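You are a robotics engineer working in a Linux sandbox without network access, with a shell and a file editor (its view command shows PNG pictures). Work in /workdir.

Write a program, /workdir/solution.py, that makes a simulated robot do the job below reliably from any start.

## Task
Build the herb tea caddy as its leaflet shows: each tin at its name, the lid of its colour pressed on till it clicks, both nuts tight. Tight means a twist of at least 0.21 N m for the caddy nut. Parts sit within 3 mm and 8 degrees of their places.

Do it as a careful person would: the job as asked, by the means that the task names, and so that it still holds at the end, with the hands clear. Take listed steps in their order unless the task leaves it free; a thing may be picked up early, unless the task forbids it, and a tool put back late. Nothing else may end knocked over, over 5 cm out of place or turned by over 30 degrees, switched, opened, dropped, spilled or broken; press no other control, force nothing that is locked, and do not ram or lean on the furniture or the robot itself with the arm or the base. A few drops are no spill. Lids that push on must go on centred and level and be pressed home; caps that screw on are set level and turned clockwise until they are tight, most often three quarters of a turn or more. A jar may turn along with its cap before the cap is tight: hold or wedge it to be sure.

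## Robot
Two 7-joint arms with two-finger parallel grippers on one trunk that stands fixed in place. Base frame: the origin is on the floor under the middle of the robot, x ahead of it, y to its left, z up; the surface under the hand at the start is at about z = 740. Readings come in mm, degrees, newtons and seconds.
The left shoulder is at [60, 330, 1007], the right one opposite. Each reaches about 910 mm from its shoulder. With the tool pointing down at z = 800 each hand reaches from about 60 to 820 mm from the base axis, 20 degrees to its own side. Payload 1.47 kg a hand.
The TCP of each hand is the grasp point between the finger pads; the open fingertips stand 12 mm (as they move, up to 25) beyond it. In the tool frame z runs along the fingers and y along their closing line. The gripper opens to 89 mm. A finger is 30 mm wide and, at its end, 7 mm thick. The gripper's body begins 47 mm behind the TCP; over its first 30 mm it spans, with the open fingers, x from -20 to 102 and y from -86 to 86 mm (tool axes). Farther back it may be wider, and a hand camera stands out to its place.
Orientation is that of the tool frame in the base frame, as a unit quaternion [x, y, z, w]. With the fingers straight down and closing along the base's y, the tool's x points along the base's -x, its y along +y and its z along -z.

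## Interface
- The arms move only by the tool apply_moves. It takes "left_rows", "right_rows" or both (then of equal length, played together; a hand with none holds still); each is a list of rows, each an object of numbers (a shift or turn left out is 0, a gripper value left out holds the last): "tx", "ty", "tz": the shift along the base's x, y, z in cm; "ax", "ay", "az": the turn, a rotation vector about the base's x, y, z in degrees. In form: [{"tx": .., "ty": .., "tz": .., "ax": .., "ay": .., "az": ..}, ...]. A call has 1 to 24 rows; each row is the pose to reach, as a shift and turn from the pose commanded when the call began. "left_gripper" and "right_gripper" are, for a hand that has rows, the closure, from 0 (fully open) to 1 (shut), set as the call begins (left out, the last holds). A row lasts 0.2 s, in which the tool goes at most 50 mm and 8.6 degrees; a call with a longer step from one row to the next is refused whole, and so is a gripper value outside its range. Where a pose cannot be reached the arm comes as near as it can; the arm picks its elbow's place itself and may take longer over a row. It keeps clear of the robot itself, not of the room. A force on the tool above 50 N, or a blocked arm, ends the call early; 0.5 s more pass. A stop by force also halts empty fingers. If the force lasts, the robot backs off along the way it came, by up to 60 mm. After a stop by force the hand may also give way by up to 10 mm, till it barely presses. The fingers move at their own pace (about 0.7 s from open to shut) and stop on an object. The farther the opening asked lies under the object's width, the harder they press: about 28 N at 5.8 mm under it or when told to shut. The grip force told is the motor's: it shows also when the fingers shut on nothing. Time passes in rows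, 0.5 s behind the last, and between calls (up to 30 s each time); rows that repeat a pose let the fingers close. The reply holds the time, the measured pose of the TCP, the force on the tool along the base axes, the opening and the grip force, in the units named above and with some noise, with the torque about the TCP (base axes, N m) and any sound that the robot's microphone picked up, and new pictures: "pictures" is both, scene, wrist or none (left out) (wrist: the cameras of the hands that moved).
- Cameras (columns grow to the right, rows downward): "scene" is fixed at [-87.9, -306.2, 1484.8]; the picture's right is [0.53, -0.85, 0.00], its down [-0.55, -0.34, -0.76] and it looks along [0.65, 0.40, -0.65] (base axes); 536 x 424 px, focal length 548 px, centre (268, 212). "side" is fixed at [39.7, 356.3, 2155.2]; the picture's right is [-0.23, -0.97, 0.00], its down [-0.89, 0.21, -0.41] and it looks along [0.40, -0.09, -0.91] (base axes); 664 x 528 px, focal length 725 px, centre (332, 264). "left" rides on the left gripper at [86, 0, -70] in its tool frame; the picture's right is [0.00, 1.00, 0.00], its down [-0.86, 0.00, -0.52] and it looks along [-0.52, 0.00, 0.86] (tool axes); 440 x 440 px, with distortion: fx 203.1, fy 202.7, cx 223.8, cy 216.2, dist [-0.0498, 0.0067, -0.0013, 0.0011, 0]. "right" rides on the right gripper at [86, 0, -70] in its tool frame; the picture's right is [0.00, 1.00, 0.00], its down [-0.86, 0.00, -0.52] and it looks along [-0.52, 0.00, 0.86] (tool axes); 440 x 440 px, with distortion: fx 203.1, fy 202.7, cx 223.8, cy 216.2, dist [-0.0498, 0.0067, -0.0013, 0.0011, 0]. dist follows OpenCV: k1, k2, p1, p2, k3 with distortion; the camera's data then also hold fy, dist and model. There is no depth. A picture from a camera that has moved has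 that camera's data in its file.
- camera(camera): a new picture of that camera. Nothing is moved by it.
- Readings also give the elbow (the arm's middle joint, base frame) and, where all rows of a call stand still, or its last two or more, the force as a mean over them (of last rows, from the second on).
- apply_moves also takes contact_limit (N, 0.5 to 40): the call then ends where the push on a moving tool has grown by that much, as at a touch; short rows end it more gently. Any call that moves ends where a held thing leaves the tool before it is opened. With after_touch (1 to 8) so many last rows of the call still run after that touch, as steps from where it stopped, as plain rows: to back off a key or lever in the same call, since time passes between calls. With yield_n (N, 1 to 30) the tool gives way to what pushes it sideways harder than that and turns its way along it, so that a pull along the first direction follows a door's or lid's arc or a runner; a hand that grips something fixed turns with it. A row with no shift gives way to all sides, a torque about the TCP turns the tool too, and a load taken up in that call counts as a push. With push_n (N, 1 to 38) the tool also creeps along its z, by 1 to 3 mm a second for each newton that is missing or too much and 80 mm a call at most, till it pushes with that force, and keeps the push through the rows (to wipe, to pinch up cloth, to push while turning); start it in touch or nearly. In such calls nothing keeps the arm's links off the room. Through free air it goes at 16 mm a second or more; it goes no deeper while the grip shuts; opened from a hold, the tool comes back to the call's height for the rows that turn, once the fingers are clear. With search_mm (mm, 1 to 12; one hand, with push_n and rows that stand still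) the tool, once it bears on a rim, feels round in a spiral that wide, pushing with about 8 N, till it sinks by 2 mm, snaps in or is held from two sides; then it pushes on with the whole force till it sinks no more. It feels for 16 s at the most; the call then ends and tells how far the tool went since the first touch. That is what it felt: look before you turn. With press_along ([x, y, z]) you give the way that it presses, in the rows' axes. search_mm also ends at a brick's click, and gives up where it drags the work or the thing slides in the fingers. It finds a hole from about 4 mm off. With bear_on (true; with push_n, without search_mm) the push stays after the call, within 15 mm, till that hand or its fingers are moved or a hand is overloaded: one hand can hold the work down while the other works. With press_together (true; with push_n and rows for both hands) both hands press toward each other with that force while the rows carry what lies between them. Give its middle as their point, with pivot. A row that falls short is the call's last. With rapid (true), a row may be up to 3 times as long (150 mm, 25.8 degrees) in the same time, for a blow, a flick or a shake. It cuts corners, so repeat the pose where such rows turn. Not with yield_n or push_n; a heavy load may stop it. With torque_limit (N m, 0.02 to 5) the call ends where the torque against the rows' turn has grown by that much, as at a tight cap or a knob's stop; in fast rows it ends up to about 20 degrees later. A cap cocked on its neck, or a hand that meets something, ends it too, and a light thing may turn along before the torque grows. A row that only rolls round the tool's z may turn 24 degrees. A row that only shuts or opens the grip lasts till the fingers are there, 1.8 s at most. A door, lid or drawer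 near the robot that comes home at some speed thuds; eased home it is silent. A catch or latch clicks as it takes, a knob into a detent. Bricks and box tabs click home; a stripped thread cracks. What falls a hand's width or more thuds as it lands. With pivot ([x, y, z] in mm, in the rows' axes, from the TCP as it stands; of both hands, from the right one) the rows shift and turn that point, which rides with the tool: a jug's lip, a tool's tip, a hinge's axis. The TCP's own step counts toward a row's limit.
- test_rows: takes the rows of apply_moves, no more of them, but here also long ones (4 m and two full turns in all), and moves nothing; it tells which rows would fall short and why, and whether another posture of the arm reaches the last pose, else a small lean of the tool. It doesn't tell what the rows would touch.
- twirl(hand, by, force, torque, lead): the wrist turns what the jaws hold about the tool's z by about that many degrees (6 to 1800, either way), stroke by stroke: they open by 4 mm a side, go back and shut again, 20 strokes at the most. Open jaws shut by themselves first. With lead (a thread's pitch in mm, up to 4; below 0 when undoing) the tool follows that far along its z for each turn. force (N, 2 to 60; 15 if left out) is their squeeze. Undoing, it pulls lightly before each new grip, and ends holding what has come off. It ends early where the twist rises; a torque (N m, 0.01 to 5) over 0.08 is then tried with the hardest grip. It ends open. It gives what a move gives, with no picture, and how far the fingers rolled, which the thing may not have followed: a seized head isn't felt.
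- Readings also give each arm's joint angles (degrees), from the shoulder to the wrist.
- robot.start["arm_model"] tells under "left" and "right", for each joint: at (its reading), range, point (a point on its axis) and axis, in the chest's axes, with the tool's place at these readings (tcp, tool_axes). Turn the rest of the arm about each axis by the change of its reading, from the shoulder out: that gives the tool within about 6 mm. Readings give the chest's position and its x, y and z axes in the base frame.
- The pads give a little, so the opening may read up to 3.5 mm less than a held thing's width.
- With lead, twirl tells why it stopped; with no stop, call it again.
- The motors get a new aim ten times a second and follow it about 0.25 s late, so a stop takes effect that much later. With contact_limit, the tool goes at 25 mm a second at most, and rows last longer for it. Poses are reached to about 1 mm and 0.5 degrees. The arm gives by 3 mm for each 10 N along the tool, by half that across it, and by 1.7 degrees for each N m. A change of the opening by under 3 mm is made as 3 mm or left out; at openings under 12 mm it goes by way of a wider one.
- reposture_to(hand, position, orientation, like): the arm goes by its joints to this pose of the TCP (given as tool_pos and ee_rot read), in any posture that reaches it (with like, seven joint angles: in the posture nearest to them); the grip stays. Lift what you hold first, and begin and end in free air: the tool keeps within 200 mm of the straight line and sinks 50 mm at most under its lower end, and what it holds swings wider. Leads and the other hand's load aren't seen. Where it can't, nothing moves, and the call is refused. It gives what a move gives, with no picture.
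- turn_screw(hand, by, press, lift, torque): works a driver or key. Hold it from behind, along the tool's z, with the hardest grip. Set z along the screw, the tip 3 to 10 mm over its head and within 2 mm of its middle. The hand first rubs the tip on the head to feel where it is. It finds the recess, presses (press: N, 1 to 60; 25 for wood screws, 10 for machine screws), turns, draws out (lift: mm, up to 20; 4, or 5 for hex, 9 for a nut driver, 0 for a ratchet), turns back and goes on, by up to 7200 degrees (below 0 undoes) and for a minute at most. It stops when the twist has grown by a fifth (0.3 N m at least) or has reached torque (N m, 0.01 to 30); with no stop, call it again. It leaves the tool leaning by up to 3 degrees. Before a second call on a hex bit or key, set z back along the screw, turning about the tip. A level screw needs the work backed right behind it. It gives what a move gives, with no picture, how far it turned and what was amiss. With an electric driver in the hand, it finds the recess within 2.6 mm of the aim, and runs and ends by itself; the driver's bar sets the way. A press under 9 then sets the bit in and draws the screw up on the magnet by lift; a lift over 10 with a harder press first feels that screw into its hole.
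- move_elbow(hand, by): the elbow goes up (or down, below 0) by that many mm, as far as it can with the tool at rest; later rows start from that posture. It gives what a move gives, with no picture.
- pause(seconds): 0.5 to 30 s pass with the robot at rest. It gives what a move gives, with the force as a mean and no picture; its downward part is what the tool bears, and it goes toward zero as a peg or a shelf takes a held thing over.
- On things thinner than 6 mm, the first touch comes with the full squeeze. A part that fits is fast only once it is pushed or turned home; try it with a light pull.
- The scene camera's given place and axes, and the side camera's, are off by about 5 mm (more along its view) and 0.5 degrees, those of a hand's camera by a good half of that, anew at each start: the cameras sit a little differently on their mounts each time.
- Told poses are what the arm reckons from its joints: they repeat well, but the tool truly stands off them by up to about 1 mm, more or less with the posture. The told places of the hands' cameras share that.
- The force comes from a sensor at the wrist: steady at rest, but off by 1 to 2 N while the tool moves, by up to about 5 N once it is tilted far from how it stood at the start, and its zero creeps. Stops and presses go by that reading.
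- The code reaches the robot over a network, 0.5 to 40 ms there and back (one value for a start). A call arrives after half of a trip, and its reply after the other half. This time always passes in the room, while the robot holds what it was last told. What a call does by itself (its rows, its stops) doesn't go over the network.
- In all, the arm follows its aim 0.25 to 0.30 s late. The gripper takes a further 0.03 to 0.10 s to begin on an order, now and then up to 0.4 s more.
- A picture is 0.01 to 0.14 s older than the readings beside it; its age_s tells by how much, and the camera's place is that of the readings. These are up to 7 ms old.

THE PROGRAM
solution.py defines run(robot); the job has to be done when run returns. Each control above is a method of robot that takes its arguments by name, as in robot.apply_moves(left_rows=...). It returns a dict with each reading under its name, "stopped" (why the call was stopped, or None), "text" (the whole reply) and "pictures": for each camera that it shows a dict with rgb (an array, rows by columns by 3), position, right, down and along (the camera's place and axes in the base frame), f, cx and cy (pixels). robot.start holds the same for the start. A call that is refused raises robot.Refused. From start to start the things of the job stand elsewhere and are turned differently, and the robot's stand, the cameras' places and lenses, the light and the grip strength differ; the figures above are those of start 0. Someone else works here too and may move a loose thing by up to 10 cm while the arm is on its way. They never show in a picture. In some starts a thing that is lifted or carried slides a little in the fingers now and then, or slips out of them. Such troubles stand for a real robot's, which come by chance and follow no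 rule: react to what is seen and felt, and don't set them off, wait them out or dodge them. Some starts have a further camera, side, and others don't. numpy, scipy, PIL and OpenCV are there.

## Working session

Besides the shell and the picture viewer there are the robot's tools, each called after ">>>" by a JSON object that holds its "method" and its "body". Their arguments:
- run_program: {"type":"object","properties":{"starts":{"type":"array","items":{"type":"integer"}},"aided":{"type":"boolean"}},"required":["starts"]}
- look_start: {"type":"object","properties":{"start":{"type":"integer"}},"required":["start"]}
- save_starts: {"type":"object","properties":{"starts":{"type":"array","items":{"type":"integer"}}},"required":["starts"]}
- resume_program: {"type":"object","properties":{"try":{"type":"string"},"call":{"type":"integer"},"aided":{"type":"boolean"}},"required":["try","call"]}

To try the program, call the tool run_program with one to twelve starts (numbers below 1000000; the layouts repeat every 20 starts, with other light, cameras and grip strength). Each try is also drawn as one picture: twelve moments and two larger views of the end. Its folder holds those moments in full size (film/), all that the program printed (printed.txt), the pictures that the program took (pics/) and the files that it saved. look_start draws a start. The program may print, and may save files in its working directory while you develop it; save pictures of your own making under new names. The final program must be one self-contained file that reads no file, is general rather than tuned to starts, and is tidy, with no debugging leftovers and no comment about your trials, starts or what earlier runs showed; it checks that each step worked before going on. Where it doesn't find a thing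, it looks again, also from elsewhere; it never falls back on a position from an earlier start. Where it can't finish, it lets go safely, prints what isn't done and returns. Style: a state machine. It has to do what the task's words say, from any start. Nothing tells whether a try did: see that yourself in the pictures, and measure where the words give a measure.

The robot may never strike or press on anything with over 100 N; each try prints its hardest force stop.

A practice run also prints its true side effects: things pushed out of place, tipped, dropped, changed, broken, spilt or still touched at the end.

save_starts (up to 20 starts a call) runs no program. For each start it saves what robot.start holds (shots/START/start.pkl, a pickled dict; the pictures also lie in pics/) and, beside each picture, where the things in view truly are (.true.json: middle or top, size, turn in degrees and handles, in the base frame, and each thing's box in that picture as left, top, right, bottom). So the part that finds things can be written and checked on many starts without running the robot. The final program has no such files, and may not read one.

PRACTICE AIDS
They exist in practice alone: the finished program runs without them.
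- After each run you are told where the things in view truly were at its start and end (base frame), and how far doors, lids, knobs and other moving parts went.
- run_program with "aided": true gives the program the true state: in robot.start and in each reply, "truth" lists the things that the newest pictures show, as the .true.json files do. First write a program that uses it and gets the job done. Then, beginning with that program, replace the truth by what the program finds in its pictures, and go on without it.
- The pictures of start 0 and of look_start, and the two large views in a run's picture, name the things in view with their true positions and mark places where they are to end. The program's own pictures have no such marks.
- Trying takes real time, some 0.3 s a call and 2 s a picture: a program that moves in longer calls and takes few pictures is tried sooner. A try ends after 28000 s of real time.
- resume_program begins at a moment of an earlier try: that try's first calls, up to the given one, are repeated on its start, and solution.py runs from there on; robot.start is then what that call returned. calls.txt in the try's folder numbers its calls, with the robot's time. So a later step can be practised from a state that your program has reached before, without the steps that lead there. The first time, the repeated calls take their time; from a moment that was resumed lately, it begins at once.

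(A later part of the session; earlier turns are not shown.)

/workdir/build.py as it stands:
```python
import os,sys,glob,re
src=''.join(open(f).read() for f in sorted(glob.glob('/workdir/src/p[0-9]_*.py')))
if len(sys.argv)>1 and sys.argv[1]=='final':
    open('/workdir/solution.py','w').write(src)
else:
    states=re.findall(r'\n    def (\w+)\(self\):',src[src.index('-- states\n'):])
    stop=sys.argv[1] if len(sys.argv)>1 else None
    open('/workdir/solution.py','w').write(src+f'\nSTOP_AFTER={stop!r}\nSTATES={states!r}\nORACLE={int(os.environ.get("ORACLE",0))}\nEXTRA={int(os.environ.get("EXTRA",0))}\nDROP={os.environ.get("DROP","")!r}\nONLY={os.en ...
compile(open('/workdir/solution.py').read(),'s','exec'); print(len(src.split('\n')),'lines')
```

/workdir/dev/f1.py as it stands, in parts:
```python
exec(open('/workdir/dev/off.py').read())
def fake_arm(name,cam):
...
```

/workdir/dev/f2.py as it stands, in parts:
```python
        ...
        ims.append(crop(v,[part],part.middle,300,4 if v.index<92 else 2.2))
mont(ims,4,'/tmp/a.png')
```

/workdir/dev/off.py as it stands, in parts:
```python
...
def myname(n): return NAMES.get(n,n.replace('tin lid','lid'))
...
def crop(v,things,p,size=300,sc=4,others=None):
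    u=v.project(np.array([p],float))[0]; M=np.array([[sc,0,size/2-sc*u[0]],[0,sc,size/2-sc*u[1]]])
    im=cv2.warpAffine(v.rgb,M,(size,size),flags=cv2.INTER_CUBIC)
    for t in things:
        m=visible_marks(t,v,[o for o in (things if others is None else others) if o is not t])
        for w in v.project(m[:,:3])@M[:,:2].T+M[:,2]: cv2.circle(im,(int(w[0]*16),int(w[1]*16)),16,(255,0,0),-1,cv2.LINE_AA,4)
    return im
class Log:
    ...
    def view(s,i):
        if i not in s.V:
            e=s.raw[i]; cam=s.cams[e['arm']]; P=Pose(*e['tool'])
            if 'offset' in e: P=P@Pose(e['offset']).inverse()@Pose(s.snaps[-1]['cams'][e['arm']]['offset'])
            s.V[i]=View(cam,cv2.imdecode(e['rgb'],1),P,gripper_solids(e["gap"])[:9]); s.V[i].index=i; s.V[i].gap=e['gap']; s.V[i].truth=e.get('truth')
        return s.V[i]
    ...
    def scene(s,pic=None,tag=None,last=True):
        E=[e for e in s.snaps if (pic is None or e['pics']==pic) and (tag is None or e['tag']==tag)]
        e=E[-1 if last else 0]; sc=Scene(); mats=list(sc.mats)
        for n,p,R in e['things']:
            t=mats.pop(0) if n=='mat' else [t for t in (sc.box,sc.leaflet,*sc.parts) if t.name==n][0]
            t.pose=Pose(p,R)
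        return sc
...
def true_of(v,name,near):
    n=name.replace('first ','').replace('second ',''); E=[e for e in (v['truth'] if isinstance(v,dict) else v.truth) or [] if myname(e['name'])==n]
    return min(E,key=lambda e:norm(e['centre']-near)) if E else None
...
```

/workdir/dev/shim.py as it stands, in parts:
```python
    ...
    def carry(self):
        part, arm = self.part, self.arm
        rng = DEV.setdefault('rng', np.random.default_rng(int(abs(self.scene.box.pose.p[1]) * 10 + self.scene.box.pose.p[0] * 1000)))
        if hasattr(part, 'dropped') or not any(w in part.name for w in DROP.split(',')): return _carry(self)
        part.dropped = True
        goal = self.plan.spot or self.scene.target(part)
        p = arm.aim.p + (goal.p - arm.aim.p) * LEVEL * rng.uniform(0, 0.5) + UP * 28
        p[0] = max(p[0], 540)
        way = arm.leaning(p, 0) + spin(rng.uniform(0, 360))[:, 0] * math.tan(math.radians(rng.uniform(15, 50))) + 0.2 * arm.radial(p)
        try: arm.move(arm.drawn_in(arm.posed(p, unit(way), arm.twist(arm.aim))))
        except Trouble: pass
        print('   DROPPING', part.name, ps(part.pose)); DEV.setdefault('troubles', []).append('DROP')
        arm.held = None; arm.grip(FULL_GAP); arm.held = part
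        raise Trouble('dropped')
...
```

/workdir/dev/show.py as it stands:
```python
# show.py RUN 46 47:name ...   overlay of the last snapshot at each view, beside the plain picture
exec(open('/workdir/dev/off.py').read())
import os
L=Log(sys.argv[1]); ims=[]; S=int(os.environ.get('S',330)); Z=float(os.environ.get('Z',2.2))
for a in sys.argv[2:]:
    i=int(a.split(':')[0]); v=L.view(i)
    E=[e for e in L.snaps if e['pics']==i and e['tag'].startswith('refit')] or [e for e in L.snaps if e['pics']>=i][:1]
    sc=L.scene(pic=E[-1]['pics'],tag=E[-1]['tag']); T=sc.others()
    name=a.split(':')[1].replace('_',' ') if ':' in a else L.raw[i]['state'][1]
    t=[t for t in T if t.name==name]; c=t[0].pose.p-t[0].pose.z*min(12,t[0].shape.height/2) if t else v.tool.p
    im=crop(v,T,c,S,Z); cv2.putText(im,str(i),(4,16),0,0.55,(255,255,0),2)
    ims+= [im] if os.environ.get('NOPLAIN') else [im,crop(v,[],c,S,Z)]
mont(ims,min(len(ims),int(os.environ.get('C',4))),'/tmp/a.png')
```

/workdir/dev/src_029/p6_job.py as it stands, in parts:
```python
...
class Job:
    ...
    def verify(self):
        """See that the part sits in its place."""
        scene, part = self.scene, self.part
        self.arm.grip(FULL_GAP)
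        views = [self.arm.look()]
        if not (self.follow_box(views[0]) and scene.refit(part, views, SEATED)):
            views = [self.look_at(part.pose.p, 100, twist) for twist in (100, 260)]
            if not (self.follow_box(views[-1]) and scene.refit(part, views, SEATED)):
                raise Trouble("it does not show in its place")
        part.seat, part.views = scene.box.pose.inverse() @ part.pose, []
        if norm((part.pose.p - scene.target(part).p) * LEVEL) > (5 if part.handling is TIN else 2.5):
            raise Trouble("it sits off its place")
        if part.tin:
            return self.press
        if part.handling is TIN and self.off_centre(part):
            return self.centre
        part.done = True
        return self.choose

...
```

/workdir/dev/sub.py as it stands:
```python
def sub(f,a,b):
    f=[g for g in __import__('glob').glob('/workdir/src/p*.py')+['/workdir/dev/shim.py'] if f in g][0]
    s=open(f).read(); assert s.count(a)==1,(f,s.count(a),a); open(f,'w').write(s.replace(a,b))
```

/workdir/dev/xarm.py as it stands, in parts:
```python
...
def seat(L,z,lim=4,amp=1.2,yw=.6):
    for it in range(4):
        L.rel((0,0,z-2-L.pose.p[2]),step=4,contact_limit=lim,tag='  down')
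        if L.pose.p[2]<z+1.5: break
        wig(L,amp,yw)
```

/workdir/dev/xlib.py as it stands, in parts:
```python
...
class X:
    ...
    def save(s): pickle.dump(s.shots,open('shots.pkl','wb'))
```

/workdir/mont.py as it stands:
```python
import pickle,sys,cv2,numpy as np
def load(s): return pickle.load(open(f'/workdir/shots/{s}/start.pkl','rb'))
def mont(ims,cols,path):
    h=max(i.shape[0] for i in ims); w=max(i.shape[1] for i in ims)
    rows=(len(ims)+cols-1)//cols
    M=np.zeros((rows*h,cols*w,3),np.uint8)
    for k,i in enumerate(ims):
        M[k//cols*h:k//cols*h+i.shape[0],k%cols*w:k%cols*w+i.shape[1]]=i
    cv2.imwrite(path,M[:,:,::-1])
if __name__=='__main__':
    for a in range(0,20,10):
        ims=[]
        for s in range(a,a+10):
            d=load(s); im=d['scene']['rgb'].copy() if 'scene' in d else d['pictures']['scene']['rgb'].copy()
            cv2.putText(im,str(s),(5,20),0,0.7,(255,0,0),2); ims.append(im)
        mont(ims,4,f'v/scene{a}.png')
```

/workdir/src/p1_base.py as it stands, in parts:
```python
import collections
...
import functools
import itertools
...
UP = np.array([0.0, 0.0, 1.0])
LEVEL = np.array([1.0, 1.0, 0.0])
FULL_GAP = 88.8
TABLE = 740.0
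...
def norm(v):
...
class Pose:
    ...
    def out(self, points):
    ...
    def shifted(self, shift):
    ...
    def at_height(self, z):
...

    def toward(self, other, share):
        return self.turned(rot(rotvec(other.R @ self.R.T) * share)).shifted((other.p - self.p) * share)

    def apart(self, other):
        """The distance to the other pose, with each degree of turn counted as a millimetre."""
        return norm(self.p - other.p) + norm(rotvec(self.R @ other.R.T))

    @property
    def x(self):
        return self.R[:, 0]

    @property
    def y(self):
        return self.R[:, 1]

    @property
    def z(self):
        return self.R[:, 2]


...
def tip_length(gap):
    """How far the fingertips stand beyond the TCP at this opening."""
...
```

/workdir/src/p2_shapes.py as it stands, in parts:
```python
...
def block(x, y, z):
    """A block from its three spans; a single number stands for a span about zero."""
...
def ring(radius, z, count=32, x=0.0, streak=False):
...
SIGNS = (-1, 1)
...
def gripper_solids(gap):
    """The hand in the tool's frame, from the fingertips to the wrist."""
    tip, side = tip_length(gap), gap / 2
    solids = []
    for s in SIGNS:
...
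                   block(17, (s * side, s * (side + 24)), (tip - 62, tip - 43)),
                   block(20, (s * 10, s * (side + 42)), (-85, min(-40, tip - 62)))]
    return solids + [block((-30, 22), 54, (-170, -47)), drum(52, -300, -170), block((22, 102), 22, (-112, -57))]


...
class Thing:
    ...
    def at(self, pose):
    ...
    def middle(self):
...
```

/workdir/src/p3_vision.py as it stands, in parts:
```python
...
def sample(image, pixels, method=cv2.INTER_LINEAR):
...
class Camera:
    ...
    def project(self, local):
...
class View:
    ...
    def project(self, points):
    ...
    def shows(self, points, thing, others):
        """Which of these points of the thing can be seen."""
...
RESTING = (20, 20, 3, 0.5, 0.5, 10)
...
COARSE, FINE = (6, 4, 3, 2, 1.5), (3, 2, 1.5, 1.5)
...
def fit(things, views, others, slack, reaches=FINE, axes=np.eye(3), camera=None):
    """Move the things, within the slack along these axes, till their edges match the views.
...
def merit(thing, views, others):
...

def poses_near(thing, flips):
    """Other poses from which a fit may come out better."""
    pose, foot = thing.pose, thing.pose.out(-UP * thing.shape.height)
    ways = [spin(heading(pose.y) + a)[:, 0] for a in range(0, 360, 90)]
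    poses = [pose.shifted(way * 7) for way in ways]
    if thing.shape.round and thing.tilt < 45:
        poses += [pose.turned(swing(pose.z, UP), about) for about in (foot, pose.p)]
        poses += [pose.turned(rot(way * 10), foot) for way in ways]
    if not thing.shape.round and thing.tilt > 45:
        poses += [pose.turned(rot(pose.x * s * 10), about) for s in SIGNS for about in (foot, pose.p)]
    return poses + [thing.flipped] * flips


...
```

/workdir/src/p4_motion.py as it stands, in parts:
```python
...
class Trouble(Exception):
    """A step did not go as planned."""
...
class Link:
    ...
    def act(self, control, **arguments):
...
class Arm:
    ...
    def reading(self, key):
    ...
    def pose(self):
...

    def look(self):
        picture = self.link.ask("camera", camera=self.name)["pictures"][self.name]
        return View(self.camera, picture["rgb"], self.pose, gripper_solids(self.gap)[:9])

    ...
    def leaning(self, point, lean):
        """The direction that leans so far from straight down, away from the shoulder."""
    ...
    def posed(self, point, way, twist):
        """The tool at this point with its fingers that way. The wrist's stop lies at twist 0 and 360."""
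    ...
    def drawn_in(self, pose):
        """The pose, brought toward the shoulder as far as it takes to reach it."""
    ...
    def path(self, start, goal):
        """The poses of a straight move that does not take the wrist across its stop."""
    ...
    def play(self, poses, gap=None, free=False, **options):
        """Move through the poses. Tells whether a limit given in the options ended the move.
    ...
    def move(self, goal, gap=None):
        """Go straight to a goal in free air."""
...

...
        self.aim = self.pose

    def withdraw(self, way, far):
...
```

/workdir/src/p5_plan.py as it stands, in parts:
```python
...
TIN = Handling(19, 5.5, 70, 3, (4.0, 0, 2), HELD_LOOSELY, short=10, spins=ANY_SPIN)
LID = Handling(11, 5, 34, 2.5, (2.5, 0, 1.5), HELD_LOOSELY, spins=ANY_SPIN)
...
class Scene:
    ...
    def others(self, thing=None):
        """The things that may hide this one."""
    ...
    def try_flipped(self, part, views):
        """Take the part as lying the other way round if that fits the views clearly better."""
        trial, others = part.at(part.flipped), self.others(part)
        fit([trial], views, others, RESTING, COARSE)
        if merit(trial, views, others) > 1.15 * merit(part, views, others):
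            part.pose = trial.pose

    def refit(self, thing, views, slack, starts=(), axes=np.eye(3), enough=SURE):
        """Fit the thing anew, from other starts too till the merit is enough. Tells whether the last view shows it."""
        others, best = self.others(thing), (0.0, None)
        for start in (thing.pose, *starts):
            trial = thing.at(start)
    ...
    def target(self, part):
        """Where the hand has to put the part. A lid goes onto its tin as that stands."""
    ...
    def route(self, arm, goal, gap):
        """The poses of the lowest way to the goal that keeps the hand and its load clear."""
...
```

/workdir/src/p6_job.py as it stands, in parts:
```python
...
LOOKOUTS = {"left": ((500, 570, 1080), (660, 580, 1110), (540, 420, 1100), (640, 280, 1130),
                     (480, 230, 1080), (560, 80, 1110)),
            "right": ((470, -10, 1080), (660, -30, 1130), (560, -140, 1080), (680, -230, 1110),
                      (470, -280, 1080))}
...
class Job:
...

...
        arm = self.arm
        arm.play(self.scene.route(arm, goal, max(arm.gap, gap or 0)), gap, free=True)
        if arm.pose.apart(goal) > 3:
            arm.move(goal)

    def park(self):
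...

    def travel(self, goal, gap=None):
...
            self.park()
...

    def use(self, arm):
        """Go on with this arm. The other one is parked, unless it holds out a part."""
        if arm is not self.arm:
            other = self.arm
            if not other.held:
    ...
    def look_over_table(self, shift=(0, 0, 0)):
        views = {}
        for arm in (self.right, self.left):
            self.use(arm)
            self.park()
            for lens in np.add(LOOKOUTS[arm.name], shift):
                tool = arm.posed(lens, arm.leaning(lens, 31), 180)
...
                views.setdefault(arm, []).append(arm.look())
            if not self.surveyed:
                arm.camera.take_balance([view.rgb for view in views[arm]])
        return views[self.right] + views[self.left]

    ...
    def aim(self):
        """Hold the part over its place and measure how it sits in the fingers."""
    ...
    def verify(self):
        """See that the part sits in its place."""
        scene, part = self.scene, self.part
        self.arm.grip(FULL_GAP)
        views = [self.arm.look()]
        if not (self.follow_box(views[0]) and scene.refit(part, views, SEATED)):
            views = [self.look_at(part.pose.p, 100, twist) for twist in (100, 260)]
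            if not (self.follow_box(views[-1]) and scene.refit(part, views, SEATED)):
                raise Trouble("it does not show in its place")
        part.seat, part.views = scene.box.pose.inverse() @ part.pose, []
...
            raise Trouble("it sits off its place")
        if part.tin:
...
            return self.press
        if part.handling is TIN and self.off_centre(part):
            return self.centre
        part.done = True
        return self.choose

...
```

>>> {"method": "run_program", "body": {"starts": [83,15], "aided": true}}

```text
start 83: the program ran to its end; ended at 186 s after 94 calls; force stops 0; side effects: none; picture: runs/034_start83/film.png
truly, at the start (base frame, mm): herb caddy box middle [557.0, 243.0, 774.0], turned 169.0 degrees; long divider middle [530.0, 509.0, 767.0], turned -91.0 degrees; cross divider middle [611.0, 580.0, 767.0], turned -91.0 degrees; cross divider middle [609.0, 436.0, 767.0], turned -91.0 degrees; chamomile tin middle [767.0, -189.0, 774.0], turned -6.0 degrees; mint tin middle [762.0, -96.0, 775.0], turned -127.0 degrees; horchata tin middle [728.0, 16.0, 779.0], turned 92.0 degrees; aniseed tin middle [623.0, -160.0, 779.0], turned 176.0 degrees; guayusa tin middle [623.0, -100.0, 779.0], turned -90.0 degrees; verbena tin middle [623.0, -18.0, 779.0], turned -90.0 degrees; caddy handle middle [722.0, 578.0, 781.0], turned 114.0 degrees; yellow tin lid middle [410.0, -222.0, 752.0], turned 58.0 degrees; green tin lid middle [465.0, -131.0, 756.0], turned 22.0 degrees; pink tin lid middle [465.0, -18.0, 756.0], turned -90.0 degrees; blue tin lid middle [546.0, -226.0, 756.0], turned 155.0 degrees; purple tin lid middle [543.0, -100.0, 756.0], turned -90.0 degrees
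truly, at the end (base frame, mm): herb caddy box middle [557.0, 243.0, 774.0], turned 169.0 degrees; long divider middle [530.0, 509.0, 767.0], turned -91.0 degrees; cross divider middle [611.0, 580.0, 767.0], turned -91.0 degrees; cross divider middle [609.0, 436.0, 767.0], turned -91.0 degrees; chamomile tin middle [767.0, -189.0, 774.0], turned -6.0 degrees; mint tin middle [762.0, -96.0, 775.0], turned -127.0 degrees; horchata tin middle [728.0, 16.0, 779.0], turned 92.0 degrees; aniseed tin middle [623.0, -160.0, 779.0], turned 176.0 degrees; guayusa tin middle [623.0, -100.0, 779.0], turned -90.0 degrees; verbena tin middle [623.0, -18.0, 779.0], turned -90.0 degrees; caddy handle middle [722.0, 578.0, 781.0], turned 114.0 degrees; yellow tin lid middle [410.0, -222.0, 752.0], turned 58.0 degrees; green tin lid middle [465.0, -131.0, 756.0], turned 22.0 degrees; pink tin lid middle [465.0, -18.0, 756.0], turned -90.0 degrees; blue tin lid middle [546.0, -226.0, 756.0], turned 155.0 degrees; purple tin lid middle [543.0, -100.0, 756.0], turned -90.0 degrees
                                                                                                                                                                                                                                                                                                                                                                                                                                                                                                                                                                                                                                                                                                                                                                                                                                                                                                                                                                                                                                                                                                                                                                                                                                                                                                                                                                       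                                                                                                                                                                                                                                                                                                                                                                                                                                                                                                                                                                                                                                                                                                                                                                                                                                                                                                                                                                                            
J [ 27.9  40.2  22.5 162.1  14.7  82.  117.5] rss 355 MB
SUMMARY calls 94 pics 23 clock 186 cpu 86 searches 0; skipped None; miss None; not done ['long divider', 'first cross divider', 'second cross divider']; troubles None

start 15: the program ran to its end; ended at 183 s after 93 calls; force stops 0; side effects: none; picture: runs/034_start15/film.png
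truly, at the start (base frame, mm): herb caddy box middle [559.0, 102.0, 774.0], turned 74.0 degrees; long divider middle [540.0, 410.0, 767.0], turned -90.0 degrees; cross divider middle [620.0, 482.0, 767.0], turned -90.0 degrees; cross divider middle [620.0, 338.0, 767.0], turned -90.0 degrees; chamomile tin middle [704.0, -280.0, 779.0], turned -90.0 degrees; mint tin middle [704.0, -198.0, 779.0], turned -90.0 degrees; horchata tin middle [703.0, -116.0, 779.0], turned -90.0 degrees; aniseed tin middle [622.0, -281.0, 779.0], turned -90.0 degrees; guayusa tin middle [622.0, -199.0, 779.0], turned -90.0 degrees; verbena tin middle [621.0, -117.0, 779.0], turned -90.0 degrees; caddy handle middle [715.0, 513.0, 786.0], turned -109.0 degrees; yellow tin lid middle [448.0, -347.0, 752.0], turned 61.0 degrees; green tin lid middle [464.0, -199.0, 756.0], turned -90.0 degrees; pink tin lid middle [463.0, -117.0, 756.0], turned -90.0 degrees; blue tin lid middle [552.0, -355.0, 747.0], turned 111.0 degrees; purple tin lid middle [542.0, -199.0, 756.0], turned -90.0 degrees
truly, at the end (base frame, mm): herb caddy box middle [559.0, 102.0, 774.0], turned 74.0 degrees; long divider middle [540.0, 410.0, 767.0], turned -90.0 degrees; cross divider middle [620.0, 482.0, 767.0], turned -90.0 degrees; cross divider middle [620.0, 338.0, 767.0], turned -90.0 degrees; chamomile tin middle [704.0, -280.0, 779.0], turned -90.0 degrees; mint tin middle [704.0, -198.0, 779.0], turned -90.0 degrees; horchata tin middle [703.0, -116.0, 779.0], turned -90.0 degrees; aniseed tin middle [622.0, -281.0, 779.0], turned -90.0 degrees; guayusa tin middle [622.0, -199.0, 779.0], turned -90.0 degrees; verbena tin middle [621.0, -117.0, 779.0], turned -90.0 degrees; caddy handle middle [715.0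, 513.0, 786.0], turned -109.0 degrees; yellow tin lid middle [448.0, -347.0, 752.0], turned 61.0 degrees; green tin lid middle [464.0, -199.0, 756.0], turned -90.0 degrees; pink tin lid middle [463.0, -117.0, 756.0], turned -90.0 degrees; blue tin lid middle [552.0, -355.0, 747.0], turned 111.0 degrees; purple tin lid middle [542.0, -199.0, 756.0], turned -90.0 degrees
                                                                                                                                                                                                                                                                                                                                                                                                                                                                                                                                                                                                                                                                                                                                                                                                                                                                                                                                                                                                                                                                                                                                                                                                                                                                                                                                                                                                                                                                                                                                                                                                                                                                                                                                                                                                                                                                                                                                                                                                                                                                                                           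                                                                                                                                                                                                                                                        
J [ 60.2  46.1  59.  159.6  43.9  83.  112.2] rss 354 MB
SUMMARY calls 93 pics 23 clock 183 cpu 79 searches 0; skipped None; miss None; not done ['long divider', 'first cross divider', 'second cross divider']; troubles None
```

```bash
cd /workdir; grep -h '^Q' runs/034*/printed.txt
```

```text
Q start right [-88. -28.  74. 110.  27.  79. 158.]
Q park [-50. -34.   8. 132.   5.  82.  -5.] [ -14.1 -230.9 1278. ]
Q elbow [-50. -34.   8. 132.   5.  82.  -5.] [ -14.1 -230.9 1278. ] 0.6440438784689746 
Q start left [  44.  -18.   -7.  118.   -2.   80. -143.]
Q park [-26. -34.  -9. 132.  -5.  82.   6.] [ -54.9  284.  1278. ]
Q elbow [-26. -35.  -9. 132.  -5.  82.   6.] [ -54.9  284.  1278. ] 0.42220453464879104 
Q after survey [ 60.2  46.1  59.  159.6  43.9  83.  112.2] [  -3.   20.   32.  103.  -12.   60. -112.] [-60. -35.  16. 132.   9.  83. -10.]
Q t 3 True out 2.9 depth -0.0 [-0.3  0.1  0.6]
Q t 6 True out 6.3 depth 0.4 [ 0.  -0.2  0.5]
Q t 8 True out 8.0 depth 7.5 [-0.3  0.4  0.4]
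Q t 10 True out 9.7 depth 7.8 [-0.4  0.2  0. ]
Q t 12 True out 12.5 depth 7.9 [-0.2  0.   0.3]
Q t 14 False out 14.3 depth 37.8 [-0.1 -0.3  0. ]
Q t 17 False out 16.4 depth 38.2 [ 0.1  0.1 -0.1]
Q t 20 False out 19.4 depth 38.1 [ 0.  -0.2  0. ]
Q t 25 False out 25.1 depth 38.3 [-0.1  0.1  0. ]
Q start right [  83.  -22.  -52.  125.  -18.   70. -141.]
Q park [  1. -40. -27. 132. -17.  85.  19.] [ -92. -356. 1262.]
Q elbow [-24. -35. -10. 132.  -6.  82.   6.] [ -57.2 -286.8 1277. ] 0.6380267503393592 
Q start left [  38.  -23.  -17.  129.   -7.   74. -156.]
Q park [-28. -34.  -8. 132.  -4.  82.   4.] [ -51.1  278.9 1277.8]
Q elbow [-28. -34.  -8. 132.  -4.  82.   4.] [ -51.1  278.9 1277.8] 0.2564304887067982 
Q after survey [ 27.9  40.2  22.5 162.1  14.7  82.  117.5] [  -8.   10.   18.  114.   -4.   56. -118.] [-28. -34.  -8. 132.  -4.  82.   5.]
Q t 3 True out 3.3 depth 0.4 [-0.2  0.3  0.8]
Q t 6 True out 5.8 depth 0.2 [-0.4  0.2  0.7]
Q t 8 True out 8.1 depth 7.7 [-0.7 -0.1  0.2]
Q t 10 True out 9.7 depth 8.2 [0. 0. 0.]
Q t 12 True out 12.2 depth 8.2 [-0.2 -0.1  0.2]
Q t 14 True out 14.2 depth 8.3 [-0.5  0.1  0.3]
Q t 17 False out 16.8 depth 37.9 [0.  0.  0.2]
Q t 20 False out 19.2 depth 37.7 [ 0.  -0.1 -0.1]
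Q t 25 False out 24.7 depth 37.8 [0.3 0.  0.1]
```

```bash
cd /workdir; ls runs/033_start81; cat > /tmp/e.py <<'E'
exec(open('/workdir/dev/sub.py').read())
sub('p2','''    tip, side = tip_length(gap), gap / 2
    solids = []
    for s in SIGNS:
        solids += [block(15, (s * side, s * (side + 7)), (tip - 18, tip)),
                   block(15, (s * side, s * (side + 11)), (tip - 43, tip - 18)),
''','''    tip, side = tip_length(gap), gap / 2
    solids = []
    for s in SIGNS:
        solids += [block(15, (s * side, s * (side + 7)), (tip - 8, tip)),
                   block(15, (s * side, s * (side + 14)), (tip - 43, tip - 8)),
''')
sub('p4','''        self.home = {argument: self.reading(key).tolist() for argument, key in
                     (("position", "tool_pos"), ("orientation", "ee_rot"), ("like", "joint angles"))}
''','')
sub('p4','''    def unwind(self):
        """If a joint of the upper or the lower arm is near its end, go back to the first posture."""
        if np.abs(self.reading("joint angles")[[0, 2, 4]]).max() > 168:
            self.play(self.path(self.aim, self.aim.at_height(max(self.aim.p[2], TABLE + 280))), free=True)
            self.link.act("reposture_to", hand=self.name, **self.home)
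            self.aim = self.pose
''','''    def unfold(self):
        """Go from the parking place to a posture in which all joints have room, if there is a way."""
        ready = self.posed(self.shoulder + [520, 0, 0], -UP, 180)
        with contextlib.suppress(Trouble):
            self.link.act("move_elbow", hand=self.name, by=300)
            self.link.act("reposture_to", hand=self.name, position=ready.p.tolist(), like=[0, 20, 0, 95, 0, 65, 0],
                          orientation=Rotation.from_matrix(ready.R).as_quat().tolist())
        self.aim = self.pose
''')
sub('p4','''    def look(self):
''','''    @property
    def cramped(self):
        """Whether the upper arm leans back, or a joint that rolls is far from its middle."""
        angles = self.reading("joint angles")
        return angles[1] < -20 or (np.abs(angles[[0, 2, 4]]) > (120, 120, 150)).any()

    def look(self):
''')
sub('p1','import collections\n','import collections\nimport contextlib\n')
sub('p6','''    def travel(self, goal, gap=None):
        arm = self.arm
        if not self.scene.hands:
            arm.unwind()
        arm.play(self.scene.route(arm, goal, max(arm.gap, gap or 0)), gap, free=True)
        if arm.pose.apart(goal) > 3:
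            arm.move(goal)

    def park(self):
        self.travel(self.arm.posed(np.array([300.0, 520.0 * self.arm.side, 1060.0]), -UP, 180))
''','''    def go(self, goal, gap=None):
        """Go to the goal by a clear way."""
        arm = self.arm
        arm.play(self.scene.route(arm, goal, max(arm.gap, gap or 0)), gap, free=True)
        if arm.pose.apart(goal) > 3:
            arm.move(goal)

    def park(self):
        self.go(self.arm.posed(np.array([300.0, 520.0 * self.arm.side, 1060.0]), -UP, 180))

    def travel(self, goal, gap=None):
        """Go to the goal in a posture that is fit for work there."""
        if self.arm.cramped:
            self.park()
            self.arm.unfold()
        self.go(goal, gap)
''')
sub('p6','''            self.use(arm)
            for lens in np.add(LOOKOUTS[arm.name], shift):
                tool = arm.posed(lens, arm.leaning(lens, 31), 180)
                self.travel(arm.drawn_in(tool.shifted(-tool.R @ arm.camera.mount.p)), FULL_GAP)
''','''            self.use(arm)
            self.park()
            for lens in np.add(LOOKOUTS[arm.name], shift):
                tool = arm.posed(lens, arm.leaning(lens, 31), 180)
                self.go(arm.drawn_in(tool.shifted(-tool.R @ arm.camera.mount.p)), FULL_GAP)
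''')
sub('p6','''        if norm((part.pose.p - scene.target(part).p) * LEVEL) > (5 if part.handling is TIN else 2.5):
            raise Trouble("it sits off its place")
        if part.tin:
            return self.press
''','''        if norm((part.seat.p - part.place.p) * LEVEL) > (5.5 if part.handling in (TIN, LID) else 2.5):
            raise Trouble("it sits off its place")
        if part.tin:
            part.tin.seat = part.seat.at_height(part.tin.seat.p[2])
            return self.press
''')
sub('shim',"self.left.home['position'][0]","self.scene.box.pose.p[1]")
E
python /tmp/e.py; python build.py; cat runs/033_start81/calls.txt | head -3
```

```text
calls.txt
film
film.png
log.pkl
pics
printed.txt
solution.py
2033 lines
1 5.0 s apply_moves
2 7.8 s apply_moves
3 12.8 s apply_moves
```

```bash
cd /workdir; W=165 ./lg 032_start69 'DROPPING green lid' 200 | grep -v '^#\|true box\|refit box\|^green lid\|CHOOSE\|CARRY' | head -60
```

```text
DROPPING green lid [548.6 -58.0 863.8|92.0/34.8]
!!TROUBLE dropped
RECOVER: green lid  (t 1140)
SEARCH: green lid  (t 1141)
find green lid e0.73 c0.83 [578.6 -162.5 762.3|0.5/8.9] 2s
LOCATE: green lid  (t 1158)
plan green lid left tool [577.5 -161.3 776.1|-104.6/5.7] tw119 slack29 pitch8 gap69 spot None 0.7s
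refit green lid v149(5) ok e0.58 c0.94 d[0.6 1.2 2.5] r[3.2 3.1 0.8] -> [579.1 -161.4 764.8|1.0/9.5]
true green lid d[ 0.6  1.7 -8.1] tilt-145(154) yaw0.0 MISS
refit green lid v149(1) ok e0.69 c0.93 d[-0.8 -0.3  0. ] r[0.1 0.2 0. ] -> [578.4 -161.7 766.8|1.0/9.5]
true green lid d[-0.2  1.4 -6.1] tilt-145(154) yaw0.0 MISS
flip? green lid as is e0.64 c0.89 flipped e0.60 c0.85 
plan green lid left tool [578.1 -161.2 780.7|-103.8/2.1] tw120 slack9 pitch8 gap69 spot None 0.2s
refit green lid v151(7) ok e0.64 c0.95 d[ 0.   0.3 -1. ] r[ 2.  -4.  -0.5] -> [578.4 -161.4 765.8|0.3/13.2]
true green lid d[ 0.3  1.9 -7. ] tilt-141(154) yaw0.0 MISS
refit green lid v151(1) ok e0.63 c0.85 d[ 0.2 -3.9 -0. ] r[-0.2 -0.3 -0.1] -> [578.6 -165.3 768.2|0.3/13.2]
true green lid d[ 0.6 -2.1 -4.6] tilt-141(154) yaw0.0 MISS
flip? green lid as is e0.63 c0.85 flipped e0.80 c0.87 FLIPPED
plan green lid right tool [576.7 -167.6 782.9|76.6/13.3] tw239 slack221 pitch180 gap69 spot None 0.2s
refit green lid v152(1) ok e0.58 c0.88 d[ 1.4 -3.  -0. ] r[0.1 0.1 0. ] -> [581.4 -165.6 754.6|0.4/166.7]
true green lid d[ 1.5 -5.  -4.6] tilt13(154) yaw0.0 MISS
flip? green lid as is e0.58 c0.88 flipped e0.55 c0.90 
PICK: green lid  (t 1195)
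refit green lid v153(1) ok e0.63 c0.74 d[ 0.8  8.1 -0. ] r[0.1 0.1 0. ] -> [582.2 -157.5 754.6|0.4/166.7]
true green lid d[ 2.3  3.2 -4.6] tilt13(154) yaw0.0 MISS
HOLD_OUT: green lid  (t 1204)
refit green lid v154(1) ok e0.28 c0.55 d[-0.1 -0.1 -1. ] r[-0.  -1.4 -0. ] -> [582.1 -158.2 826.3|76.6/168.0]
true green lid d[ 1.2  2.7 -3.8] tilt14(154) yaw0.0 MISS
LOCATE: green lid  (t 1208)
plan green lid left tool [560.0 11.1 920.0|0.7/90.5] tw184 slack208 pitch0 gap69 spot None 0.0s
refit green lid v155(1) ok e0.78 c0.88 d[ 0.2 -2.8  0.3] r[ 3.8 -0.  -6.7] -> [560.3 -3.5 920.4|-8.2/86.7]
true green lid d[0.5 1.6 1. ] tilt3(84) yaw0.0 
plan green lid left tool [561.6 8.2 921.1|-0.4/86.7] tw267 slack181 pitch0 gap69 spot None 0.0s
refit green lid v156(1) ok e0.73 c0.77 d[-1.2 -1.6 -0.6] r[ 0.7 -0.  -1.5] -> [559.1 -5.1 919.8|-10.0/86.0]
true green lid d[ 0.2 -0.   0.3] tilt2(84) yaw0.0 
PICK: green lid  (t 1217)
refit green lid v157(1) ok e0.73 c0.61 d[-0.4 -0.6  0.7] r[ 0.9  0.  -2.1] -> [558.7 -5.7 920.5|-12.6/85.1]
true green lid d[-0.5 -1.6  0.9] tilt1(84) yaw0.0 
TAKE_OVER: green lid  (t 1223)
AIM: green lid  (t 1230)
refit green lid v158(1) ok e0.67 c0.90 d[0.7 0.  0.1] r[ 0.  -0.4  0. ] -> [596.4 121.4 853.2|-158.4/0.7]
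true green lid d[-0.7 -0.6 -0.8] tilt-5(6) yaw0.0 MISS
refit green tin v158(1) ok e0.56 c0.20 d[ 1.7  3.4 -0. ] r[-0.  0. -0.] -> [597.9 124.0 811.7|156.7/0.2]
true green tin d[ 0.  -1.1 -0.3] tilt0(0) yaw0.0 
INSERT: green lid  (t 1235)
RELEASE: green lid  (t 1240)
VERIFY: green lid  (t 1243)
refit green lid v159(1) ok e0.85 c0.96 d[-0.7 -3.2  0.1] r[-0.  0. -0.] -> [599.0 124.9 819.2|-158.6/0.1]
true green lid d[ 1.  -0.1  0.2] tilt0(0) yaw0.0 
!!TROUBLE it sits off its place
RECOVER: green lid  (t 1244)
LOCATE: green lid  (t 1245)
plan green lid left tool [599.3 122.3 832.9|-83.6/7.9] tw117 slack120 pitch8 gap69 spot None 0.7s
refit green lid v160(1) ok e0.77 c0.93 d[-0.6 -1.3  0. ] r[ 0.  0. -0.] -> [598.4 123.6 819.2|-158.6/0.1]
true green lid d[ 0.4 -1.4  0.2] tilt0(0) yaw0.0 
flip? green lid as is e0.77 c0.93 flipped e0.67 c0.95 
PICK: green lid  (t 1250)
refit green lid v161(1) ok e0.68 c0.80 d[-0.2  0.5  0. ] r[ 0. -0.  0.] -> [598.2 124.1 819.2|-158.6/0.1]
true green lid d[ 0.2 -0.9  0.2] tilt0(0) yaw0.0 
AIM: green lid  (t 1257)
```

```bash
cd /workdir; export OMP_NUM_THREADS=1 OPENBLAS_NUM_THREADS=1; cat > /tmp/f.py <<'E'
exec(open('/workdir/dev/off.py').read())
ims=[]
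for run in ('032_start69','032_start40','032_start45'):
    L=Log(run); seen={}
    for i,e in sorted(L.raw.items()):
        for t in e['truth'] or []:
            n=myname(t['name'])
            if n.endswith('lid') and t['tilt']>60 and e['state'][1]==n and e['state'][0] in('locate','search','pick') and t['centre'][2]<800:
                key=(n,tuple(np.round(np.array(t['centre'])/6)))
                seen.setdefault(key,[]).append((i,t,e['state'][0]))
    for key,E in seen.items():
        print(run,key[0],E[0][1]['centre'],E[0][1]['tilt'],[(i,s[0]) for i,t,s in E][:14])
        for i,t,s in [E[0]]+[x for x in E if x[2]=='locate'][:1]:
            v=L.view(i); d=norm(v.pose.p-t['centre']); im=crop(v,[],t['centre'],220,min(5,d/55)); cv2.putText(im,'%s %d t%d'%(run[-2:],i,t['tilt']),(4,16),0,0.5,(255,0,0),1); ims.append(im)
mont(ims,6,'/tmp/a.png')
E
python /tmp/f.py
```

```text
032_start69 green lid [579.0, -162.0, 766.0] 154 [(145, 's'), (146, 's'), (147, 's'), (148, 'l'), (149, 'l'), (150, 'l'), (151, 'l'), (152, 'l'), (153, 'p')]
032_start69 yellow lid [558.0, -156.0, 764.0] 160 [(166, 's'), (167, 's'), (168, 's'), (169, 'l'), (170, 'l'), (171, 'l'), (172, 'l'), (173, 'p')]
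032_start69 yellow lid [658.0, 222.0, 747.0] 180 [(177, 'l'), (178, 'l'), (179, 'p')]
032_start69 purple lid [559.0, -92.0, 756.0] 180 [(231, 's'), (232, 's'), (233, 's'), (234, 'l'), (235, 'l'), (236, 'l'), (237, 'l'), (238, 's'), (239, 's'), (240, 's'), (241, 'l'), (242, 'l'), (243, 'l'), (244, 'l')]
032_start69 blue lid [641.0, -289.0, 756.0] 180 [(272, 's'), (273, 's'), (274, 's'), (275, 'l'), (276, 'l'), (277, 'p')]
032_start69 blue lid [498.0, -19.0, 747.0] 180 [(280, 'l'), (281, 'p')]
032_start69 blue lid [658.0, 222.0, 747.0] 180 [(285, 'l'), (286, 'p'), (291, 'l'), (292, 'l'), (293, 'p')]
032_start40 yellow lid [566.0, 89.0, 747.0] 180 [(235, 'l'), (236, 'p'), (242, 'l'), (243, 'p')]
032_start40 purple lid [510.0, 94.0, 747.0] 180 [(268, 's'), (269, 's'), (270, 's'), (271, 'l'), (272, 'l'), (273, 'l'), (274, 'l'), (275, 'l'), (276, 's'), (277, 's'), (278, 's'), (279, 'l'), (280, 'l'), (281, 's')]
```

View /tmp/a.png

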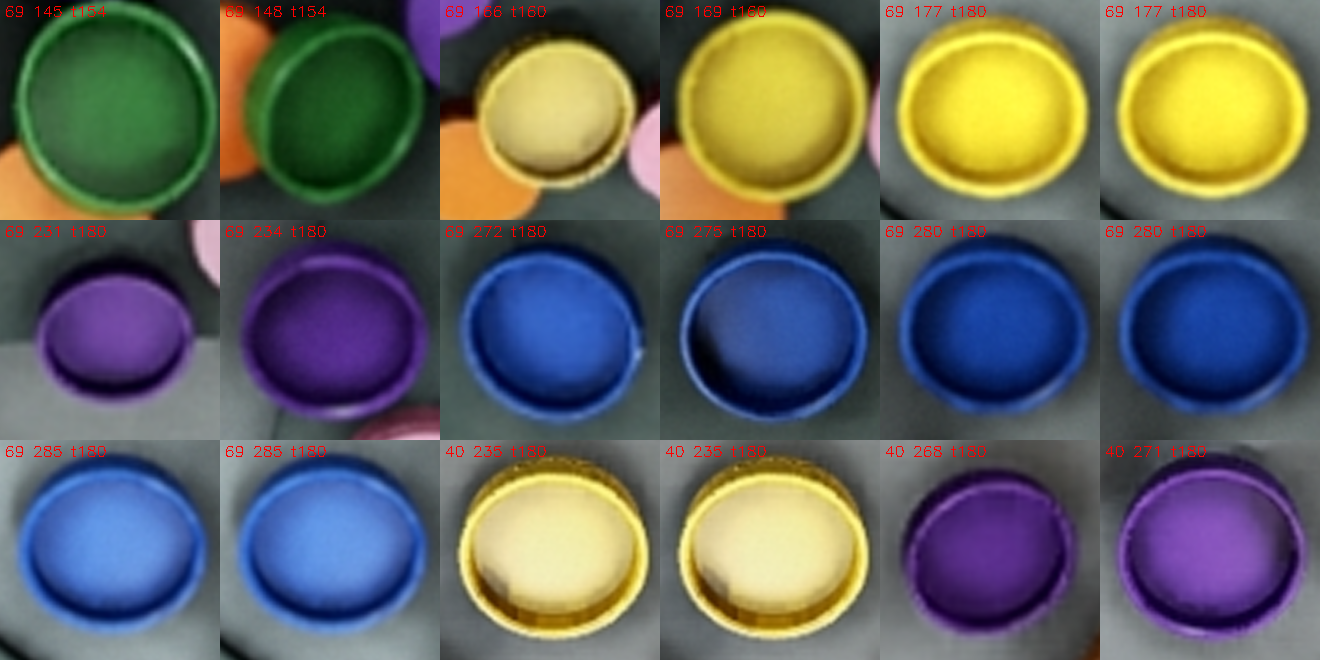

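```bash
cd /workdir; export OMP_NUM_THREADS=1 OPENBLAS_NUM_THREADS=1; cat > /tmp/f.py <<'E'
exec(open('/workdir/dev/off.py').read())
def dip(lid,view,others):
    face=lid.pose if lid.tilt<90 else lid.flipped
    rings=np.array([face.out(ring(r,0,24)[:,:3]) for r in np.arange(17,24.5,1.0)])
    seen=view.shows(rings[-1],lid,others)&view.shows(rings[0],lid,others)
    if seen.sum()<8: return None
    light=sample(view.image,view.project(rings))[:,seen].sum(2)
    inner=np.minimum.accumulate(light,axis=0)
    ratio=(inner/light).min(0)
    return [np.percentile(ratio,q) for q in (15,30,50)]
R={0:[],1:[]}
for run in ('032_start69','032_start40','032_start45','033_start81','033_start85','033_start87','033_start91','029_start74'):
    L=Log(run)
    for s in L.snaps:
        if not (s['tag'].startswith('refit') and s['tag'].endswith('lid')): continue
        i=s['pics']; e=L.raw[i]
        if e['state'][0]!='locate' or s['tag'][6:]!=e['state'][1]: continue
        if s is not [q for q in L.snaps if q['pics']==i and q['tag']==s['tag']][-1]: continue
        sc=L.scene(pic=i,tag=s['tag']); lid=[p for p in sc.parts if p.name==s['tag'][6:]][0]
        t=true_of(e,lid.name,lid.middle)
        if not t or t['centre'][2]>850: continue
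        d=dip(lid,L.view(i),sc.others(lid))
        if d: R[t['tilt']>90].append((*np.round(d,2),run[-2:],i,lid.name[:3],t['tilt'],round(norm(lid.middle-t['centre']))))
        L.V.clear()
print(len(R[0]),len(R[1]))
for r in sorted(R[0],key=lambda r:r[1])[:14]: print('up  ',*r)
for r in sorted(R[1],key=lambda r:-r[1])[:14]: print('down',*r)
E
python /tmp/f.py
```

```text
49 38
up   0.83 0.88 0.91 85 67 gre 0 1
up   0.83 0.88 0.92 91 81 gre 0 1
up   0.84 0.89 0.9 40 156 gre 0 0
up   0.86 0.89 0.92 87 73 gre 0 1
up   0.89 0.9 0.93 81 71 gre 0 1
up   0.9 0.91 0.96 69 229 pur 0 1
up   0.88 0.91 0.96 74 112 blu 0 1
up   0.86 0.92 0.94 69 160 gre 0 2
up   0.92 0.93 0.96 40 225 yel 23 0
up   0.9 0.93 0.94 81 96 blu 0 1
up   0.89 0.94 0.97 85 80 pur 0 1
up   0.92 0.94 0.96 87 77 yel 0 1
up   0.92 0.94 0.98 87 89 blu 0 1
up   0.93 0.94 0.98 74 86 gre 0 1
down 0.54 0.65 0.72 69 149 gre 154 6
down 0.55 0.65 0.7 69 177 yel 180 0
down 0.53 0.63 0.68 69 178 yel 180 1
down 0.53 0.61 0.64 40 247 yel 180 6
down 0.53 0.58 0.63 69 151 gre 154 5
down 0.46 0.53 0.58 69 244 pur 180 5
down 0.39 0.49 0.68 40 242 yel 180 1
down 0.42 0.48 0.54 69 265 pur 180 4
down 0.36 0.46 0.53 69 267 pur 180 4
down 0.43 0.45 0.48 69 237 pur 180 4
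down 0.36 0.45 0.55 69 257 pur 180 4
down 0.38 0.43 0.66 40 235 yel 180 1
down 0.24 0.42 0.57 69 170 yel 160 2
down 0.31 0.42 0.47 69 260 pur 180 3
```

```bash
cd /workdir; export OMP_NUM_THREADS=1 OPENBLAS_NUM_THREADS=1; cat > /tmp/e.py <<'E'
exec(open('/workdir/dev/sub.py').read())
sub('p3','''def poses_near(thing, flips):
''','''def shows_inside(lid, view, others):
    """Whether the lid's upper face is its hollow one, with a bright rim round a darker wall."""
    face = lid.pose if lid.tilt < 90 else lid.flipped
    rings = np.array([face.out(ring(radius, 0, 24)[:, :3]) for radius in range(17, 25)])
    seen = view.shows(rings[0], lid, others) & view.shows(rings[-1], lid, others)
    if seen.sum() < 8:
        return lid.tilt > 90
    light = sample(view.image, view.project(rings))[:, seen].sum(2) + 1
    return np.percentile((np.minimum.accumulate(light) / light).min(0), 30) < 0.77


def poses_near(thing, flips):
''')
sub('p5','''        trial, others = part.at(part.flipped), self.others(part)
        fit([trial], views, others, RESTING, COARSE)
        if merit(trial, views, others) > 1.15 * merit(part, views, others):
            part.pose = trial.pose
''','''        trial, others = part.at(part.flipped), self.others(part)
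        if part.handling is LID:
            better = shows_inside(part, views[-1], others) != (part.tilt > 90)
        else:
            fit([trial], views, others, RESTING, COARSE)
            better = merit(trial, views, others) > 1.15 * merit(part, views, others)
        if better:
            part.pose = trial.pose
''')
E
python /tmp/e.py; W=165 ./lg 032_start69 'DROPPING pink tin' 100 | grep -v '^#\|true box\|refit box\|^pink tin\|CHOOSE\|CARRY\|RECOVER' | head -36; echo;  W=165 ./lg 032_start45 'DROPPING yellow tin' 60 | grep -v '^#\|true box\|refit box\|^yellow tin\|CHOOSE\|CARRY\|RECOVER' | head -14; grep -A3 'DROPPING pink tin' runs/032_start69/printed.txt | grep RECOVER; grep -A8 'DROPPING yellow tin' runs/032_start45/printed.txt | grep RECOVER;  grep -A8 'DROPPING pink tin' runs/032_start69/printed.txt | grep RECOVER
```

```text
DROPPING pink tin [707.4 -102.7 907.1|-149.4/19.1]
!!TROUBLE dropped
SEARCH: pink tin  (t 413)
find pink tin e0.70 c0.66 [641.5 -154.0 772.8|-163.2/89.1] 6s
LOCATE: pink tin  (t 435)
!!TROUBLE there is no way to take it
SEARCH: pink tin  (t 447)
find pink tin e0.54 c0.70 [641.2 -154.0 772.4|-164.2/88.7] 19s
LOCATE: pink tin  (t 462)
!!TROUBLE there is no way to take it
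SEARCH: pink tin  (t 487)
find pink tin e0.55 c0.70 [641.4 -154.3 772.7|-163.2/88.4] 19s
LOCATE: pink tin  (t 503)
!!TROUBLE there is no way to take it
SEARCH: pink tin  (t 528)
find pink tin e0.64 c0.64 [699.0 -136.9 774.5|17.9/86.5] 20s
LOCATE: pink tin  (t 544)
!!TROUBLE there is no way to take it
SEARCH: pink tin  (t 566)
find pink tin e0.51 c0.81 [660.5 -125.9 736.9|1.8/156.9] 19s
LOCATE: pink tin  (t 582)
plan pink tin right tool [667.0 -150.2 796.0|73.6/23.1] tw239 slack81 pitch180 gap66 spot None 0.1s
refit pink tin v74(5) ok e0.28 c0.91 d[-1.  -0.9 -0.3] r[-0.8  1.   0.5] -> [659.5 -126.8 736.6|2.2/157.4]
true pink tin d[-7.8  8.2 -7.6] tilt67(90) yaw0.0 MISS
refit pink tin v74(1) ok e0.34 c0.87 d[ 0.3 -2.5  0. ] r[ 0.3 -0.9 -0.4] -> [659.8 -129.3 736.6|1.8/157.4]
true pink tin d[-8.   5.6 -7.6] tilt67(90) yaw0.0 MISS
flip? pink tin as is e0.36 c0.86 flipped e0.30 c0.70 
PICK: pink tin  (t 612)
!!TROUBLE the fingers met something on the way down
GIVE_UP: pink tin  (t 617)
FINISH: pink tin  (t 620)
LOCATE: green tin  (t 620)
plan green tin right tool [783.9 -214.3 796.9|30.3/7.8] tw201 slack19 pitch8 gap66 spot [546.8 -40.0 800.0|-150.0/0.0] 1.5s
refit green tin v75(15) ok e0.73 c0.85 d[-0.  -0.1 -0.2] r[ 1.1  0.4 -0. ] -> [785.7 -213.1 809.6|0.1/0.2]
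true green tin d[ 0.6 -0.2  0.6] tilt0(0) yaw0.0 
refit green tin v75(1) ok e0.79 c0.85 d[-0.2  0.1 -0. ] r[ 0.  0. -0.] -> [785.5 -212.9 809.1|0.1/0.2]

DROPPING yellow tin [660.3 -104.8 844.6|58.8/113.6]
!!TROUBLE dropped
SEARCH: yellow tin  (t 862)
find yellow tin e0.76 c0.86 [664.9 -157.9 771.3|1.0/89.2] 4s
LOCATE: yellow tin  (t 875)
!!TROUBLE there is no way to take it
SEARCH: yellow tin  (t 881)
find yellow tin e0.76 c0.87 [664.7 -157.0 771.5|-9.7/89.8] 4s
LOCATE: yellow tin  (t 897)
!!TROUBLE there is no way to take it
SEARCH: yellow tin  (t 904)
find yellow tin e0.76 c0.88 [664.9 -156.8 771.3|-8.8/89.5] 5s
LOCATE: yellow tin  (t 919)
!!TROUBLE there is no way to take it
  RECOVER: yellow tin  (call 436, pic 105, clock 861, cpu 132)
  RECOVER: pink tin  (call 211, pic 57, clock 412, cpu 103)
```

```bash
cd /workdir; export OMP_NUM_THREADS=1 OPENBLAS_NUM_THREADS=1; NOPLAIN=1 S=400 Z=2.2 C=3 python dev/show.py 032_start69 58 59 60; cp /tmp/a.png /tmp/b.png;  NOPLAIN=1 S=400 Z=2.2 C=3 python dev/show.py 032_start45 106 107 108; python -c "
from PIL import Image
a,b=Image.open('/tmp/b.png'),Image.open('/tmp/a.png'); c=Image.new('RGB',(a.width,a.height*2)); c.paste(a,(0,0)); c.paste(b,(0,a.height)); c.save('/tmp/a.png')"
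```

```text
(no output)
```

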